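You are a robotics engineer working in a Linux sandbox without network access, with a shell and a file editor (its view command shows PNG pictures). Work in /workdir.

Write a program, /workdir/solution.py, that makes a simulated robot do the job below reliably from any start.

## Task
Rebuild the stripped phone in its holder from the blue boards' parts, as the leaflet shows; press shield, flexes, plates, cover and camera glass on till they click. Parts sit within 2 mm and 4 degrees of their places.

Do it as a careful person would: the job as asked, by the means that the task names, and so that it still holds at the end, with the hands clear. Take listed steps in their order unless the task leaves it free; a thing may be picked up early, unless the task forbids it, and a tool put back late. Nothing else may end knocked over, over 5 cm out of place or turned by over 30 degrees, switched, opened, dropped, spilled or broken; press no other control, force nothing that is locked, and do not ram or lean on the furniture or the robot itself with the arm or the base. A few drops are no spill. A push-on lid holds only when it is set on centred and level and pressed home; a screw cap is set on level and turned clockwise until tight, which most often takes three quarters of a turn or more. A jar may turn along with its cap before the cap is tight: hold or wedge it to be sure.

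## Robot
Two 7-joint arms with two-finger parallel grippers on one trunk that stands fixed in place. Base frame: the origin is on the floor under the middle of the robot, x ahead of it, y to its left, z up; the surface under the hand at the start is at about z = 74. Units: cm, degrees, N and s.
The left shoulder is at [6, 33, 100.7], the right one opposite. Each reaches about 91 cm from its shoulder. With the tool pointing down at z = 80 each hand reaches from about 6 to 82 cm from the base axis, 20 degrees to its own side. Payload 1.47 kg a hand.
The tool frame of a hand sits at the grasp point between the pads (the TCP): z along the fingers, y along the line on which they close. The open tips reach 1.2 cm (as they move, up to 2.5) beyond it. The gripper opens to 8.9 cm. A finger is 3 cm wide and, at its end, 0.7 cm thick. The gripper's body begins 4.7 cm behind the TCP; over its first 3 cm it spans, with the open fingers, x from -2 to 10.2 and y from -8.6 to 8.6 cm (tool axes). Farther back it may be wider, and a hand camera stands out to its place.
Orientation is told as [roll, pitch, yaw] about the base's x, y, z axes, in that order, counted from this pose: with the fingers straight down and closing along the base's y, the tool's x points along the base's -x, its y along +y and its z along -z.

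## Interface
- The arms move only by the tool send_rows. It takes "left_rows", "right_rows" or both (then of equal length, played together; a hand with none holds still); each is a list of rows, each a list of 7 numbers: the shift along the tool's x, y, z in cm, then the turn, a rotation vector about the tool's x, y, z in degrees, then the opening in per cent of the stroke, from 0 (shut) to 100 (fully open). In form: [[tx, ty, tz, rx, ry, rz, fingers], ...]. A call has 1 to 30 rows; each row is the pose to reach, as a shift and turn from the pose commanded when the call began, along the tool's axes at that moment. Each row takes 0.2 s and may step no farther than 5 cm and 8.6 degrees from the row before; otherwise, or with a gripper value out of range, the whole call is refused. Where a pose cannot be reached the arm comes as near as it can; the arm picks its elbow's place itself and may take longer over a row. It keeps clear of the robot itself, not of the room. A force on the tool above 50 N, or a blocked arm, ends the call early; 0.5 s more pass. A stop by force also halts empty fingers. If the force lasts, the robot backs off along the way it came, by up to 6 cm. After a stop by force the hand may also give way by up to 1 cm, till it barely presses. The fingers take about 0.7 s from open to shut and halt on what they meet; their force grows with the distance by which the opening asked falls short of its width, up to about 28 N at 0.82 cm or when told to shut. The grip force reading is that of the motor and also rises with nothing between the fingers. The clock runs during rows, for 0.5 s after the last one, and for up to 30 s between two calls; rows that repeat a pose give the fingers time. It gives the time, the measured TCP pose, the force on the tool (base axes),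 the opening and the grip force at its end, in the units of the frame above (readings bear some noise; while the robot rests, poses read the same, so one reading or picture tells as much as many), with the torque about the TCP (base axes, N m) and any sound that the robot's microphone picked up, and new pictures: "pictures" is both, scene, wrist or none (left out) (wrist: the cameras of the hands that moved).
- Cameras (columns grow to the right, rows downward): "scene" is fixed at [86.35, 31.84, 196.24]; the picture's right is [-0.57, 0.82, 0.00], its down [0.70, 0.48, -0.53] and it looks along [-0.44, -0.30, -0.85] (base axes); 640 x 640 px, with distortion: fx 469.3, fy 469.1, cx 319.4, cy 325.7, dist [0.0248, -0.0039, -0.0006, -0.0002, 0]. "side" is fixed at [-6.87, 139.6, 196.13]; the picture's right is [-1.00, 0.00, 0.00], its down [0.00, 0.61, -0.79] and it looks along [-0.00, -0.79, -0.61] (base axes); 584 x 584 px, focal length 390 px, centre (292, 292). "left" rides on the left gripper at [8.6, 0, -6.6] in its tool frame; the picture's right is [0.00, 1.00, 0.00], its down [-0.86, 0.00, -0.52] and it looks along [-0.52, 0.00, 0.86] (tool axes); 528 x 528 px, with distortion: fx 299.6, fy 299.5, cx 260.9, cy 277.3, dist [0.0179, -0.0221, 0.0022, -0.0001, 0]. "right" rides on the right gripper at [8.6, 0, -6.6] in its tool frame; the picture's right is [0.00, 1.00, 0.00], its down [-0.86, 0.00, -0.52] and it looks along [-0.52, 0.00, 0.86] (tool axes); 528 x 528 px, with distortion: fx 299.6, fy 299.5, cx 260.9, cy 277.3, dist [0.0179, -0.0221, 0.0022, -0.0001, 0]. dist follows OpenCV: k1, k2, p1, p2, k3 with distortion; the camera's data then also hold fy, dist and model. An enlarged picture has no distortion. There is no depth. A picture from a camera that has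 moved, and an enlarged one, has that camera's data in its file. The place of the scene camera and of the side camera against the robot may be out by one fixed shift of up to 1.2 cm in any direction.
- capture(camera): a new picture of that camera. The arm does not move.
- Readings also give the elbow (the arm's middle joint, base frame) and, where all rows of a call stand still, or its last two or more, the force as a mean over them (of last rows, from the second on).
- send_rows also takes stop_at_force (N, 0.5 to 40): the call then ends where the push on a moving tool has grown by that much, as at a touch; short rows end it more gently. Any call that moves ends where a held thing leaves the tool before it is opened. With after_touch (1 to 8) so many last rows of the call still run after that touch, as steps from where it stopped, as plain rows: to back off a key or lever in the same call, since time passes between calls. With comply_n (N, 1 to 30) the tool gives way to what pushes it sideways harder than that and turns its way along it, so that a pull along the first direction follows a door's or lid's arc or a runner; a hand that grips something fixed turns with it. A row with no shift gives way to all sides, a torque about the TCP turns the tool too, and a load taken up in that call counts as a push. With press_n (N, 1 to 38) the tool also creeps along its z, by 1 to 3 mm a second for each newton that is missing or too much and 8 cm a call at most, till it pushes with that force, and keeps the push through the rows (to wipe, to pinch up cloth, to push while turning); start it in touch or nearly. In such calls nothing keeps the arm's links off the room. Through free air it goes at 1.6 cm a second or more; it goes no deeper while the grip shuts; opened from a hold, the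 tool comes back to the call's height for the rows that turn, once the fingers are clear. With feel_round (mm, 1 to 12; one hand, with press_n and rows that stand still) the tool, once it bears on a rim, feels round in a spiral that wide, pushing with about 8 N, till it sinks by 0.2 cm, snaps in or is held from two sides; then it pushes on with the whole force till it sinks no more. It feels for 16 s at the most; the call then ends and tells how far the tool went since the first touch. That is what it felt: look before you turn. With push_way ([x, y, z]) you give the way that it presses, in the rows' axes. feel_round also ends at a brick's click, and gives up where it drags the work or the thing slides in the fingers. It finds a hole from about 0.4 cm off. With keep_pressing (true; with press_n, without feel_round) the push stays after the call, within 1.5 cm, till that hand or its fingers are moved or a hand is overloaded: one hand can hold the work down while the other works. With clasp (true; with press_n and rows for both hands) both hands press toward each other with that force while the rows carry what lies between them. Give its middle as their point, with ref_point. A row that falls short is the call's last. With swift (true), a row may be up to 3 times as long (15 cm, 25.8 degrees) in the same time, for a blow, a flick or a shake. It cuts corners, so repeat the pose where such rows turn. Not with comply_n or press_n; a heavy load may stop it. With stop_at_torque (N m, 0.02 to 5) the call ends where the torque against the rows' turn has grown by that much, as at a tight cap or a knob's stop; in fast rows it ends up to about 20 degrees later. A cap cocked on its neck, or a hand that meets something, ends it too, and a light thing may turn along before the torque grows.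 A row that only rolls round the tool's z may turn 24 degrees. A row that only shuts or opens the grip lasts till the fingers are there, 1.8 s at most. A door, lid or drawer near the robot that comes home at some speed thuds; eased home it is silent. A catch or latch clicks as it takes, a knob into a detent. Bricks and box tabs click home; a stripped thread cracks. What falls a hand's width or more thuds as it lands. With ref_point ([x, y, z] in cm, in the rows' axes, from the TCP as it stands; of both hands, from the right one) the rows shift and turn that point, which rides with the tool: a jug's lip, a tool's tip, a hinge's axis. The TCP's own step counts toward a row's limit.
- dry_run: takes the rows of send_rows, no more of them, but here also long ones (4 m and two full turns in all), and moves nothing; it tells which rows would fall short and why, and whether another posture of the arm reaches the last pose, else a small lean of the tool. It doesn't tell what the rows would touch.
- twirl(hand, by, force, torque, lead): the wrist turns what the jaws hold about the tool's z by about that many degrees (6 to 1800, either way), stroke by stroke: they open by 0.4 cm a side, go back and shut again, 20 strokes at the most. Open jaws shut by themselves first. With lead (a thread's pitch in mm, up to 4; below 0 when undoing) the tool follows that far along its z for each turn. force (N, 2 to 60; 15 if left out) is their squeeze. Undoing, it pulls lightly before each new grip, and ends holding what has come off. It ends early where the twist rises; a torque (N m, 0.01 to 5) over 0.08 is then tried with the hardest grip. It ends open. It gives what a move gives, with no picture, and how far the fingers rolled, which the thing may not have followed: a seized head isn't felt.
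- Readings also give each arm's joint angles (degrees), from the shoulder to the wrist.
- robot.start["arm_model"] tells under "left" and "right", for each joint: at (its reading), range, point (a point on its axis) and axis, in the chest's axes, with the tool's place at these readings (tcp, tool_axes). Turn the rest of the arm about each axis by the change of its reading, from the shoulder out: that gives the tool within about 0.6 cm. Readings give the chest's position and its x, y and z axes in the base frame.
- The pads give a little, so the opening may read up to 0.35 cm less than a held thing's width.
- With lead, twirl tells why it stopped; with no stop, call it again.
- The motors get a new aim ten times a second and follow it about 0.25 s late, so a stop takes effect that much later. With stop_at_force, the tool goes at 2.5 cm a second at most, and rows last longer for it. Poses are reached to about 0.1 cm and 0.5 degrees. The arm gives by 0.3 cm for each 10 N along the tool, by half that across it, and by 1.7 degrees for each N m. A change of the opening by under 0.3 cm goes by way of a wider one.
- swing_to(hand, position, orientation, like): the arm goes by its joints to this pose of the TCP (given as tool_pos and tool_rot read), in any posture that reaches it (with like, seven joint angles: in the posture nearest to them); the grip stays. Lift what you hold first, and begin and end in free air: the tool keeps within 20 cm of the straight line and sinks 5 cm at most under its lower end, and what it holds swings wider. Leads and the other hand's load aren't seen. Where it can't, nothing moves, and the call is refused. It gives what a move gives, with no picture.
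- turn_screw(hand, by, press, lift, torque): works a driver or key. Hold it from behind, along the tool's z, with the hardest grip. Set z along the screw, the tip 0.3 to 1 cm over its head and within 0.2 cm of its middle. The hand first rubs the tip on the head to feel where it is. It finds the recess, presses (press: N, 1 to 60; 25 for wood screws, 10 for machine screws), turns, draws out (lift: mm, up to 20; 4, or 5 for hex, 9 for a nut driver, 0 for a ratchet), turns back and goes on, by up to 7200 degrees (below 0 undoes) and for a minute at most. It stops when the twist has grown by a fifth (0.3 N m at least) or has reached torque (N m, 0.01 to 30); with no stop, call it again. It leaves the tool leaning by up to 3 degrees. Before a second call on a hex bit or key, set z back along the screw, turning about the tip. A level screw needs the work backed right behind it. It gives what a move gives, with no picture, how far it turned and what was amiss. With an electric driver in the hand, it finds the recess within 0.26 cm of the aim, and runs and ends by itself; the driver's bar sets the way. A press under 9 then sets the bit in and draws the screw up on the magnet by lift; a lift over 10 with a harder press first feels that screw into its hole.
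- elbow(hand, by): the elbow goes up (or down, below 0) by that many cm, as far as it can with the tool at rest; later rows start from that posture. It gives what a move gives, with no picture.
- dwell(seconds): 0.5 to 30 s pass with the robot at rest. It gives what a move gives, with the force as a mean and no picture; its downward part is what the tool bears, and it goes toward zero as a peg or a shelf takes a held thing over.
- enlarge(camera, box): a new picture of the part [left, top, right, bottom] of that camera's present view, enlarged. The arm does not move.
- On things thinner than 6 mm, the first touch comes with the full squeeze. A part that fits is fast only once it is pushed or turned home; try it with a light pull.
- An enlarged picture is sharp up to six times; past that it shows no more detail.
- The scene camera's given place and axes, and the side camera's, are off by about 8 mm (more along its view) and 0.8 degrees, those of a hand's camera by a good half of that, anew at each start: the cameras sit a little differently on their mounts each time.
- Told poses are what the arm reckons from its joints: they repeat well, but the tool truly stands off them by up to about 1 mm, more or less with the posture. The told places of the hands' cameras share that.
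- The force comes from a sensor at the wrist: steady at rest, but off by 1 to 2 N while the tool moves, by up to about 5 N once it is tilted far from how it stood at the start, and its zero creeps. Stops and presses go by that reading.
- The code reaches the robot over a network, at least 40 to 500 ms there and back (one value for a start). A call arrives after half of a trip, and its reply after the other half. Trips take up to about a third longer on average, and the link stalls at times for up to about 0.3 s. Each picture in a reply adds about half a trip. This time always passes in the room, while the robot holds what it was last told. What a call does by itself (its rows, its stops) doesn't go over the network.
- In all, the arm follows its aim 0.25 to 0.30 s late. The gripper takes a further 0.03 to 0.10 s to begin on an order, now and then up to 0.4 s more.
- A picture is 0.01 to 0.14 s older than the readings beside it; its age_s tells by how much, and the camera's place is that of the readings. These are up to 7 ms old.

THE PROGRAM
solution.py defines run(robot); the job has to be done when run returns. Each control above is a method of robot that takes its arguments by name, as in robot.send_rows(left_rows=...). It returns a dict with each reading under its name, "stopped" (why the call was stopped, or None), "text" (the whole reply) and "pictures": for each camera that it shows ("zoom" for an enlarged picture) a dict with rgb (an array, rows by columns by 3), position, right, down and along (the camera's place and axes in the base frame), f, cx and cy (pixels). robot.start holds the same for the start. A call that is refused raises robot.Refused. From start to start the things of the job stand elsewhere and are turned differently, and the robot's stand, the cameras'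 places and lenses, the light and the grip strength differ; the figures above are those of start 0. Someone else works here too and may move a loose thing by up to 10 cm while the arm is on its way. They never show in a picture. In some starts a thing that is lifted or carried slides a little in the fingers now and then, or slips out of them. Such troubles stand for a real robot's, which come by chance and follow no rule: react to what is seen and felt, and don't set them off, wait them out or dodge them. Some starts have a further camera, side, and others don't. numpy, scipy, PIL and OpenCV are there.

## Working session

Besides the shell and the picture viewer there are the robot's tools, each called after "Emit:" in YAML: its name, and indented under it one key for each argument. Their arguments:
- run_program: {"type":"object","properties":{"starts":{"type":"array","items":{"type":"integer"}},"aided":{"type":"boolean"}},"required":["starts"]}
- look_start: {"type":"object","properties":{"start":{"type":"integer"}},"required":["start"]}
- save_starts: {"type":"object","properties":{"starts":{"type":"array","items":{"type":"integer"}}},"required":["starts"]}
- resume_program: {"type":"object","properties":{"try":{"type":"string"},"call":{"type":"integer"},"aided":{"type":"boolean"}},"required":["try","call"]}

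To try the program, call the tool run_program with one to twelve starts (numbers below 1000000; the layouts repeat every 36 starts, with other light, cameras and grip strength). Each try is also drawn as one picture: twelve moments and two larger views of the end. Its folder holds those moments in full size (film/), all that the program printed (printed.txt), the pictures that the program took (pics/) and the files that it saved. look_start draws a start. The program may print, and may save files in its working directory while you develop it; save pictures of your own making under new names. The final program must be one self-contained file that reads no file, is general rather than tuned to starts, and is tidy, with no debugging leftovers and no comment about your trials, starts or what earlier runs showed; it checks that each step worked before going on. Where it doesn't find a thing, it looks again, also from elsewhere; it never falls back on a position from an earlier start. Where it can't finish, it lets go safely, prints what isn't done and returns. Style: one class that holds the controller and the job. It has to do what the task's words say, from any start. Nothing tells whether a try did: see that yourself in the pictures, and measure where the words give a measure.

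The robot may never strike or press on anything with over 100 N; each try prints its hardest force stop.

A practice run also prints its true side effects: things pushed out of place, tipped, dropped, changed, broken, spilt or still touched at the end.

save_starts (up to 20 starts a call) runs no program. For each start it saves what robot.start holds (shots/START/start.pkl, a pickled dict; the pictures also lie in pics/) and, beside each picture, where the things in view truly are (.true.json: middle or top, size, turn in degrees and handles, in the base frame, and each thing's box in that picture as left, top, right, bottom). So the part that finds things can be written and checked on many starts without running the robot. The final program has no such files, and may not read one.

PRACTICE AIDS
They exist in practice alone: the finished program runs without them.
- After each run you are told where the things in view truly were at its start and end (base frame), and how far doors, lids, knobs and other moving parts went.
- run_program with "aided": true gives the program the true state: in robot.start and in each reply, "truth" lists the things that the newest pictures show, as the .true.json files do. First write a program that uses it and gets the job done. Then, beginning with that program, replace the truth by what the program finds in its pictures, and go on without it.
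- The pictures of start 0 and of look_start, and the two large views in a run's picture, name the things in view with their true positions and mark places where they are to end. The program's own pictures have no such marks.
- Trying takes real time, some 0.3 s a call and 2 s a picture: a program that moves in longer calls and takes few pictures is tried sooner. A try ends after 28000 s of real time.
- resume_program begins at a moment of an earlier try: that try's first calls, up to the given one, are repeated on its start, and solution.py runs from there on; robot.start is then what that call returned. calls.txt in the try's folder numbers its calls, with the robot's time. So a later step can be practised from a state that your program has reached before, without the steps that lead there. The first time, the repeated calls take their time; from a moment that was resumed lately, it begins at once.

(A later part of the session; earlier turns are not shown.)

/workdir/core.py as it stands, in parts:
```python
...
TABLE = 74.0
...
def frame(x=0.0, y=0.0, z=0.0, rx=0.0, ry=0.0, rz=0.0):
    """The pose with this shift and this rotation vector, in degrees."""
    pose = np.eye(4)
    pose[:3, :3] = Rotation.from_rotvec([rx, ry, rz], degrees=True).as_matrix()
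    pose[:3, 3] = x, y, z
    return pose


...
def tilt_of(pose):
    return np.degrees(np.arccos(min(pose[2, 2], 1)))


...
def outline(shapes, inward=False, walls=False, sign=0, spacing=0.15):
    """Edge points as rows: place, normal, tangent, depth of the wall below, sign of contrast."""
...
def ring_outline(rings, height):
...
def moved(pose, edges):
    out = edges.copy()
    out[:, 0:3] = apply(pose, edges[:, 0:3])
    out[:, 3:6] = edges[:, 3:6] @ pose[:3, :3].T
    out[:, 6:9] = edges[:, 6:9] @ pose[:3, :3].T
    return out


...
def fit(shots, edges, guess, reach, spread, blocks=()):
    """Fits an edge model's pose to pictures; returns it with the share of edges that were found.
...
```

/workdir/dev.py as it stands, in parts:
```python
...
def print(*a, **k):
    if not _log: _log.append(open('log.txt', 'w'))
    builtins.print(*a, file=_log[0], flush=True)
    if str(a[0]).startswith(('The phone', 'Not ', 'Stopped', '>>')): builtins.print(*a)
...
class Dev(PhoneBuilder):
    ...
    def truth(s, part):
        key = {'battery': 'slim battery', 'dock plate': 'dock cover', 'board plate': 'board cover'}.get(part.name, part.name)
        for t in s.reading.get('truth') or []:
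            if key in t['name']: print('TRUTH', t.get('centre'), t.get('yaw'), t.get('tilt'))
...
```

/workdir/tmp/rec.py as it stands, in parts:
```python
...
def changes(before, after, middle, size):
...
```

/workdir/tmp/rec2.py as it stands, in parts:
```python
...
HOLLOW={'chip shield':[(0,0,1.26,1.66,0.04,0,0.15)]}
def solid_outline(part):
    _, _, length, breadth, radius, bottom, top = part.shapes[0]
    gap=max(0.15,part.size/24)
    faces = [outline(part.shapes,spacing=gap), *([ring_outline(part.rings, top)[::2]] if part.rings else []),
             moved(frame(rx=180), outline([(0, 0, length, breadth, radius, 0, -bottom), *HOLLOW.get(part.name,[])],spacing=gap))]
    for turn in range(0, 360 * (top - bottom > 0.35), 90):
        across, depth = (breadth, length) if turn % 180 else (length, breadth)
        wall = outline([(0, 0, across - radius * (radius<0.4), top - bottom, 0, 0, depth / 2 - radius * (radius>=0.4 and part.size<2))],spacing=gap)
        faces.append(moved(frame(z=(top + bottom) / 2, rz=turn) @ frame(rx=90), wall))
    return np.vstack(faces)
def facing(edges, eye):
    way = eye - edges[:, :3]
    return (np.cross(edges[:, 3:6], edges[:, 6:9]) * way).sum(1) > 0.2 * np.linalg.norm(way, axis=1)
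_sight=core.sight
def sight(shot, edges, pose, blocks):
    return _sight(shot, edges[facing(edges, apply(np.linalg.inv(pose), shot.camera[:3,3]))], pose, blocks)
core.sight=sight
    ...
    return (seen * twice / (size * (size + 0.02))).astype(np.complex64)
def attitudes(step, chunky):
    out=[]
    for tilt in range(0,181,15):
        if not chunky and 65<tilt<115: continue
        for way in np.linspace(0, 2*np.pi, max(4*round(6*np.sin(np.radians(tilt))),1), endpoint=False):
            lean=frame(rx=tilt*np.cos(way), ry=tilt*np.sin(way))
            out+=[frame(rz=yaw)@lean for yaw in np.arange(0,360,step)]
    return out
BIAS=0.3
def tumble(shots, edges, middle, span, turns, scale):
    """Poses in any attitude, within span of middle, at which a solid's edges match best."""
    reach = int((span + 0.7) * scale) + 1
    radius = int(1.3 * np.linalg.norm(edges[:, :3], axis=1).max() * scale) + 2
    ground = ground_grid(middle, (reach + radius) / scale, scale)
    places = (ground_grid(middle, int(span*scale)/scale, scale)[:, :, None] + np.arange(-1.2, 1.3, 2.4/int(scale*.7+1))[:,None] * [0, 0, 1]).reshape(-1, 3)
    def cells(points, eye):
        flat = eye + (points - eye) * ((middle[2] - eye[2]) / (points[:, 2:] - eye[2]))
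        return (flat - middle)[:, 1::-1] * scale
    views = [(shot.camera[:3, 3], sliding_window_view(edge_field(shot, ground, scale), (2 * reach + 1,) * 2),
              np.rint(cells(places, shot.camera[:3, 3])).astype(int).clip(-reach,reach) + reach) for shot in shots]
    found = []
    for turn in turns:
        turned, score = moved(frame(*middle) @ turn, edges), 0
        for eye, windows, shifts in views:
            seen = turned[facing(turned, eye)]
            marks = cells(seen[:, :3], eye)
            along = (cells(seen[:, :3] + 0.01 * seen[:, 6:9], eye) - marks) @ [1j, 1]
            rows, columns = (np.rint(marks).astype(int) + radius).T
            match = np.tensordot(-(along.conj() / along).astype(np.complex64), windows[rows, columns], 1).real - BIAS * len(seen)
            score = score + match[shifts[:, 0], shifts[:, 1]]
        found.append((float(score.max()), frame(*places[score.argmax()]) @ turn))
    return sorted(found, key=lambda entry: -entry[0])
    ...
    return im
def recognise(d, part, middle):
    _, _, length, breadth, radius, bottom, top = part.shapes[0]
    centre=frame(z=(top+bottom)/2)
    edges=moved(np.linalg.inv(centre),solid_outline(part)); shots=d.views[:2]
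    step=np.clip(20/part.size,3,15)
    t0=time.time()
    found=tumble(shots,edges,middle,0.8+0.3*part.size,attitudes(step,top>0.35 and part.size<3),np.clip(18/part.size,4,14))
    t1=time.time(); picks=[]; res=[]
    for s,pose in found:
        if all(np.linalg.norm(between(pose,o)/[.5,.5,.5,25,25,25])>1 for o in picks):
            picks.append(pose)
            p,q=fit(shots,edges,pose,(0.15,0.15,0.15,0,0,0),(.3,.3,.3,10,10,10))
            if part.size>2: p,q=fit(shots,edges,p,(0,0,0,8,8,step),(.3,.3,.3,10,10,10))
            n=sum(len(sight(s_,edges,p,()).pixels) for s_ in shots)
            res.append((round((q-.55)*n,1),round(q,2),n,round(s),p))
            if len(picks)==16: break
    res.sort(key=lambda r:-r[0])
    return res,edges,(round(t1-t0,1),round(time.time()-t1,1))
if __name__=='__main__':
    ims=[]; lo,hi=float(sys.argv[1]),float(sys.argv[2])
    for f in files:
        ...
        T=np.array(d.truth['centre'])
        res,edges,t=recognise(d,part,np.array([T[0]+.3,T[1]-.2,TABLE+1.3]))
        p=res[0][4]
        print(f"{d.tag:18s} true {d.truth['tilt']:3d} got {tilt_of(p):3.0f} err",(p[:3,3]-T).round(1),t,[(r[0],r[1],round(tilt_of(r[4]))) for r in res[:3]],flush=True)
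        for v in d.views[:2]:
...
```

View /workdir/tmp/a.png

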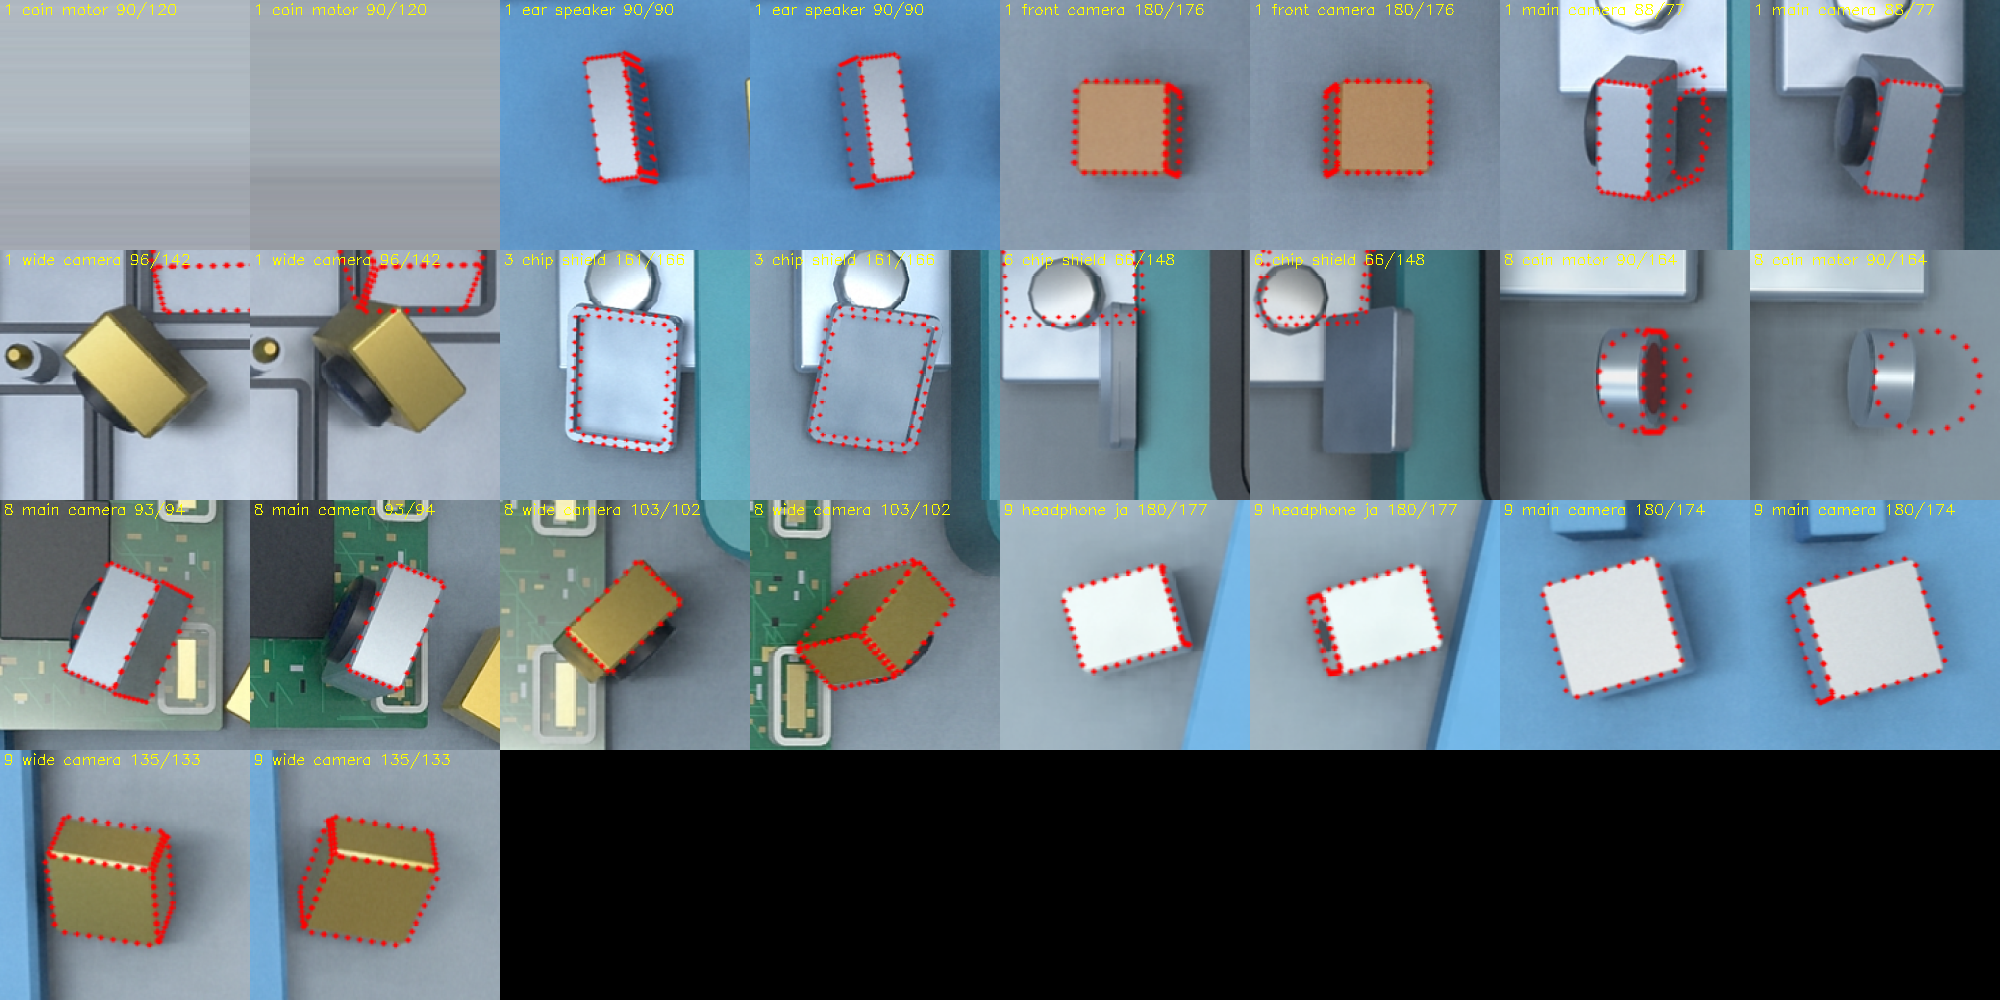

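```bash
cd /workdir/tmp; python3 - <<'E'
s=open('rec2.py').read()
a=s.index('def solid_outline'); b=s.index('def facing')
s=s[:a]+'''def solid_outline(part):
    _, _, length, breadth, radius, bottom, top = body = part.shapes[0]
    gap=max(0.15,part.size/24)
    faces = [outline(part.shapes,spacing=gap), *([ring_outline(part.rings, top)[::2]] if part.rings else []),
             moved(frame(rx=180), outline([(*body[:6], -bottom), *HOLLOW.get(part.name,[])],spacing=gap))]
    if top - bottom > 0.25:
        rows = []
        for x, y, _, _, _, _, *along, _, _ in outline([body], spacing=gap):
            rows += [(x, y, top, 0, 0, 1, *-np.array(along), 0, 0), (x, y, bottom, 0, 0, -1, *along, 0, 0)]
        for a, b in ((1, 1), (1, -1), (-1, 1), (-1, -1)):
            x, y = a * (length / 2 - 0.3 * radius), b * (breadth / 2 - 0.3 * radius)
            for z in np.linspace(bottom + 0.06, top - 0.06, 4):
                rows += [(x, y, z, a, 0, 0, 0, 0, -a * b, 0, 0), (x, y, z, 0, b, 0, 0, 0, a * b, 0, 0)]
        faces.append(rows)
    return np.vstack(faces)
'''+s[b:]
a=s.index('def attitudes'); b=s.index('BIAS=')
s=s[:a]+'''def attitudes(part, step):
    out=[]
    centred = all(shape[:2] == (0, 0) for shape in part.shapes)
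    spins = np.arange(0, 360 if not centred else 180 if part.shapes[0][2] != part.shapes[0][3] else 90, step)
    for tilt in range(0,181,15):
        if part.size > 3 and 65<tilt<115: continue
        for way in np.linspace(0, 2*np.pi, max(4*round(6*np.sin(np.radians(tilt))),1), endpoint=False):
            lean=frame(rx=tilt*np.cos(way), ry=tilt*np.sin(way))
            out+=[lean@frame(rz=spin) for spin in spins]
    return out
'''+s[b:]
s=s.replace("np.arange(-1.2, 1.3, 2.4/int(scale*.7+1))","np.linspace(-1.6, 1.6, int(scale)+3)").replace("attitudes(step,top>0.35 and part.size<3)","attitudes(part,step)").replace("TABLE+1.3]","TABLE+1.65]").replace("step=np.clip(20/part.size,3,15)","step=np.clip(16/part.size,3,10)")
open('rec2.py','w').write(s)
E
export OMP_NUM_THREADS=1 OPENBLAS_NUM_THREADS=1; time python3 rec2.py 45 180
```

```text
1 coin motor       true  90 got 135 err [-0.8 -1.3 -0.4] (0.7, 0.0) [(-0.0, 0.0, 135), (-0.0, 0.0, 135), (-0.0, 0.0, 135)]
1 ear speaker      true  90 got  90 err [0.  0.  0.1] (1.4, 0.5) [(62.8, 0.99, 90), (23.4, 0.76, 66), (19.4, 0.72, 133)]
1 front camera     true 180 got 177 err [-0.1 -0.  -0. ] (0.7, 0.5) [(49.4, 0.99, 177), (45.4, 0.96, 174), (36.6, 0.97, 174)]
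1 main camera      true  88 got  91 err [-0.1 -0.1 -0.1] (0.8, 0.4) [(22.4, 0.72, 91), (20.2, 0.74, 102), (16.6, 0.68, 98)]
1 wide camera      true  96 got 178 err [ 1.3 -0.7 -0.9] (0.8, 0.4) [(36.4, 0.88, 178), (22.0, 0.69, 166), (19.0, 0.67, 173)]
3 chip shield      true 161 got 167 err [-0.   0.  -0.1] (1.4, 0.5) [(60.2, 0.86, 167), (31.6, 0.74, 156), (24.8, 0.81, 3)]
6 chip shield      true  66 got  12 err [ 1.5  1.  -0.8] (1.4, 0.5) [(15.2, 0.71, 12), (6.0, 0.61, 7), (4.2, 0.59, 4)]
8 coin motor       true  90 got  96 err [-0.  -0.1 -0. ] (0.6, 0.4) [(25.8, 0.86, 96), (24.8, 0.79, 86), (21.4, 0.78, 86)]
8 main camera      true  93 got  94 err [-0.1 -0.1  0. ] (0.8, 0.4) [(32.0, 0.95, 94), (24.0, 0.79, 78), (23.2, 0.72, 130)]
8 wide camera      true 103 got 102 err [-0.   0.   0.1] (0.7, 0.4) [(39.8, 0.93, 102), (30.8, 0.8, 79), (26.9, 0.75, 92)]
9 headphone jack   true 180 got 179 err [ 0.  -0.  -0.1] (2.9, 0.4) [(40.7, 0.96, 179), (40.7, 0.96, 179), (23.6, 0.68, 3)]
9 main camera      true 180 got 172 err [-0.   0.1 -0.1] (0.7, 0.4) [(27.3, 0.84, 172), (26.6, 0.79, 171), (26.4, 0.79, 171)]
9 wide camera      true 135 got 133 err [-0.1  0.1  0.1] (0.7, 0.3) [(61.8, 0.94, 133), (60.0, 0.93, 133), (39.0, 0.74, 47)]
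real	0m19.793s
user	0m19.595s
sys	0m0.184s
```

View /workdir/tmp/a.png

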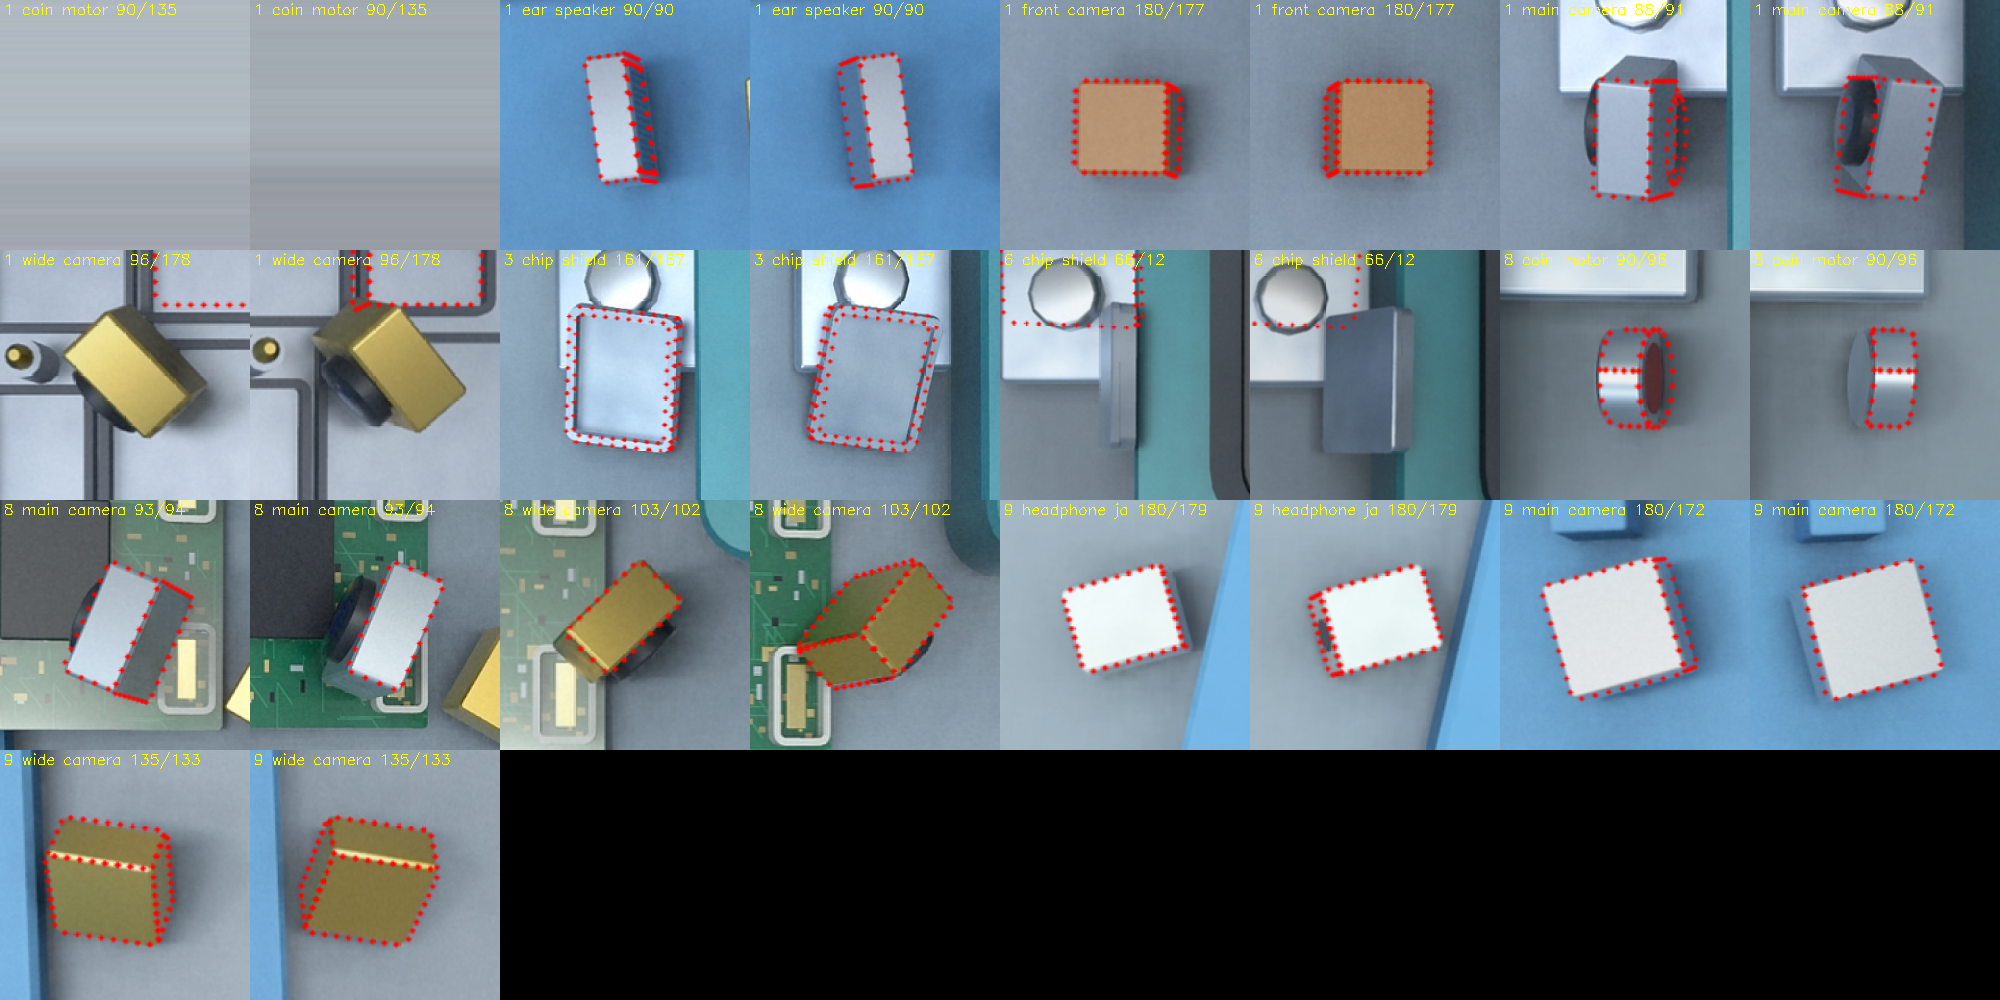

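```bash
cd /workdir/tmp; python3 - <<'E'
s=open('rec2.py').read()
s=s.replace("def tumble(shots, edges, middle, span, turns, scale):","def tumble(shots, edges, middle, ray, span, turns, scale):")
s=s.replace("[:,None] * [0, 0, 1])","[:,None] * ray)").replace("int((span + 0.7) * scale)","int((span + 1.6) * scale)")
s=s.replace("def recognise(d, part, middle):","def recognise(d, part, middle, ray):").replace("middle,0.8+0.3*part.size","middle,ray,0.1+0.4*part.size")
s=s.replace("[.5,.5,.5,25,25,25]","[.4,.4,.4,20,20,20]").replace("len(picks)==16","len(picks)==30")
s=s.replace("            if part.size>2: p,q=fit(shots,edges,p,(0,0,0,8,8,step),(.3,.3,.3,10,10,10))","            p,q=fit(shots,edges,p,(0,0,0,10,10,step),(.3,.3,.3,10,10,10))")
s=s.replace("        res,edges,t=recognise(d,part,np.array([T[0]+.3,T[1]-.2,TABLE+1.65]))","""        c=changes(d.before,d.after,[*d.after.camera[:2,3],TABLE+1.65],np.sqrt(np.prod(part.shapes[0][2:4])))
        m=min([p for _,p in c[:3]],key=lambda p:np.linalg.norm((p-T)[:2])); ray=d.after.camera[:3,3]-m
        if np.linalg.norm((m-T)[:2])>5: print(d.tag,'not in view'); continue
        res,edges,t=recognise(d,part,m,ray/ray[2])""")
s=s.replace("        print(f\"{d.tag:18s}","        bad=abs(tilt_of(p)-d.truth['tilt'])>8 or np.linalg.norm(p[:3,3]-T)>0.35 or res[0][1]<.7\n        Q.append((res[0][0],res[0][1],t[0]+t[1]))\n        if not bad: continue\n        print(f\"{d.tag:18s}").replace("    ims=[]; lo","    ims=[]; Q=[]; lo").replace("    cols=8;","    print(len(Q),np.percentile(Q,[0,10,50,100],axis=0).round(2))\n    cols=8;")
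open('rec2.py','w').write(s)
E
export OMP_NUM_THREADS=1 OPENBLAS_NUM_THREADS=1; time python3 rec2.py 0 180
```

```text
1 coin motor not in view
1 headphone jack   true  12 got  34 err [ 0.  -0.2 -0.3] (2.7, 1.5) [(55.2, 0.86, 34), (39.4, 0.81, 19), (34.2, 0.74, 37)]
1 long flex        true   1 got  73 err [-2.8  1.5 -1.1] (4.6, 1.5) [(62.4, 0.8, 73), (61.4, 0.79, 73), (44.4, 0.73, 59)]
1 wide camera      true  96 got  83 err [ 0.1 -0.1  0. ] (0.7, 1.6) [(37.6, 0.93, 83), (35.8, 0.89, 100), (35.8, 0.89, 100)]
2 board plate      true  14 got 169 err [-0.1  0.  -0.2] (3.5, 2.2) [(74.2, 0.93, 169), (73.2, 0.92, 169), (53.2, 0.82, 173)]
2 dock plate       true   0 got 176 err [-0.1  0.  -0.2] (4.4, 1.6) [(69.2, 0.99, 176), (69.2, 0.99, 176), (69.2, 0.99, 177)]
2 long flex        true   0 got  36 err [ 2.4  2.3 -0.6] (4.5, 1.1) [(9.4, 0.59, 36), (5.4, 0.57, 38), (2.4, 0.56, 43)]
3 board plate      true  12 got 167 err [-0.   0.  -0.1] (3.5, 2.3) [(78.2, 0.95, 167), (74.2, 0.93, 167), (40.2, 0.76, 163)]
3 dock plate       true  15 got 165 err [-0.1  0.1 -0. ] (4.8, 2.0) [(62.2, 0.95, 165), (62.2, 0.95, 165), (31.2, 0.75, 168)]
5 battery not in view
5 board plate      true   0 got 178 err [0.1 0.1 0. ] (3.5, 2.2) [(78.2, 0.95, 178), (77.2, 0.94, 180), (75.2, 0.93, 178)]
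5 dock plate       true  21 got 161 err [ 0.   0.1 -0.1] (4.8, 2.1) [(56.2, 0.91, 161), (46.2, 0.85, 160), (21.2, 0.69, 149)]
6 board plate      true  25 got 154 err [-0.1  0.2 -0. ] (3.4, 2.2) [(87.2, 0.99, 154), (87.2, 0.99, 154), (87.2, 0.99, 154)]
6 chip shield      true  66 got 121 err [-0.   0.  -0.5] (1.5, 2.0) [(34.2, 0.72, 121), (20.6, 0.69, 22), (16.6, 0.66, 26)]
6 long flex        true  19 got 159 err [ 0.  -0.4 -0.2] (4.7, 1.7) [(52.8, 0.98, 159), (52.8, 0.98, 159), (46.8, 0.93, 159)]
7 board plate      true  11 got 170 err [-0.   0.1 -0.2] (3.7, 2.1) [(84.2, 0.98, 170), (82.2, 0.97, 170), (29.2, 0.7, 168)]
7 camera glass not in view
7 dock plate       true   0 got 178 err [-0.1  0.1 -0.1] (4.9, 2.9) [(54.2, 0.9, 178), (-31.1, 0.38, 67), (-35.1, 0.36, 66)]
7 long flex        true  11 got 161 err [-0.1  0.1  0.9] (4.7, 1.8) [(27.8, 0.77, 161), (27.8, 0.77, 161), (11.8, 0.65, 154)]
8 board plate      true  19 got 159 err [0.  0.2 1.1] (3.5, 2.5) [(9.2, 0.6, 159), (6.2, 0.58, 153), (4.2, 0.57, 149)]
8 ear speaker      true   0 got  10 err [-0.1 -0.   0.2] (1.4, 1.6) [(43.4, 0.84, 10), (41.4, 0.82, 9), (38.2, 0.77, 32)]
8 long flex        true  15 got 162 err [0.  0.3 0.4] (4.7, 1.8) [(44.8, 0.91, 162), (44.8, 0.91, 162), (42.4, 0.72, 20)]
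9 dock plate       true   0 got 177 err [-0.   0.1 -0.1] (5.0, 1.6) [(60.2, 0.94, 177), (13.2, 0.63, 168), (5.2, 0.58, 154)]
9 ear speaker      true   0 got  19 err [-0.1  0.  -0. ] (1.4, 1.7) [(51.4, 0.89, 19), (47.4, 0.86, 6), (47.4, 0.86, 6)]
9 long flex        true   0 got   2 err [0.1 0.4 0.1] (4.9, 1.6) [(29.4, 0.67, 2), (29.4, 0.67, 2), (26.4, 0.65, 6)]
9 main camera      true 180 got 171 err [-0.1  0.  -0. ] (0.7, 1.5) [(36.4, 0.85, 171), (28.8, 0.81, 173), (26.6, 0.85, 176)]
92 [[  9.2    0.59   1.9 ]
 [ 41.5    0.82   2.3 ]
 [ 74.2    0.94   4.4 ]
 [206.1    1.    11.3 ]]
real	8m17.257s
user	8m13.087s
sys	0m4.094s
```

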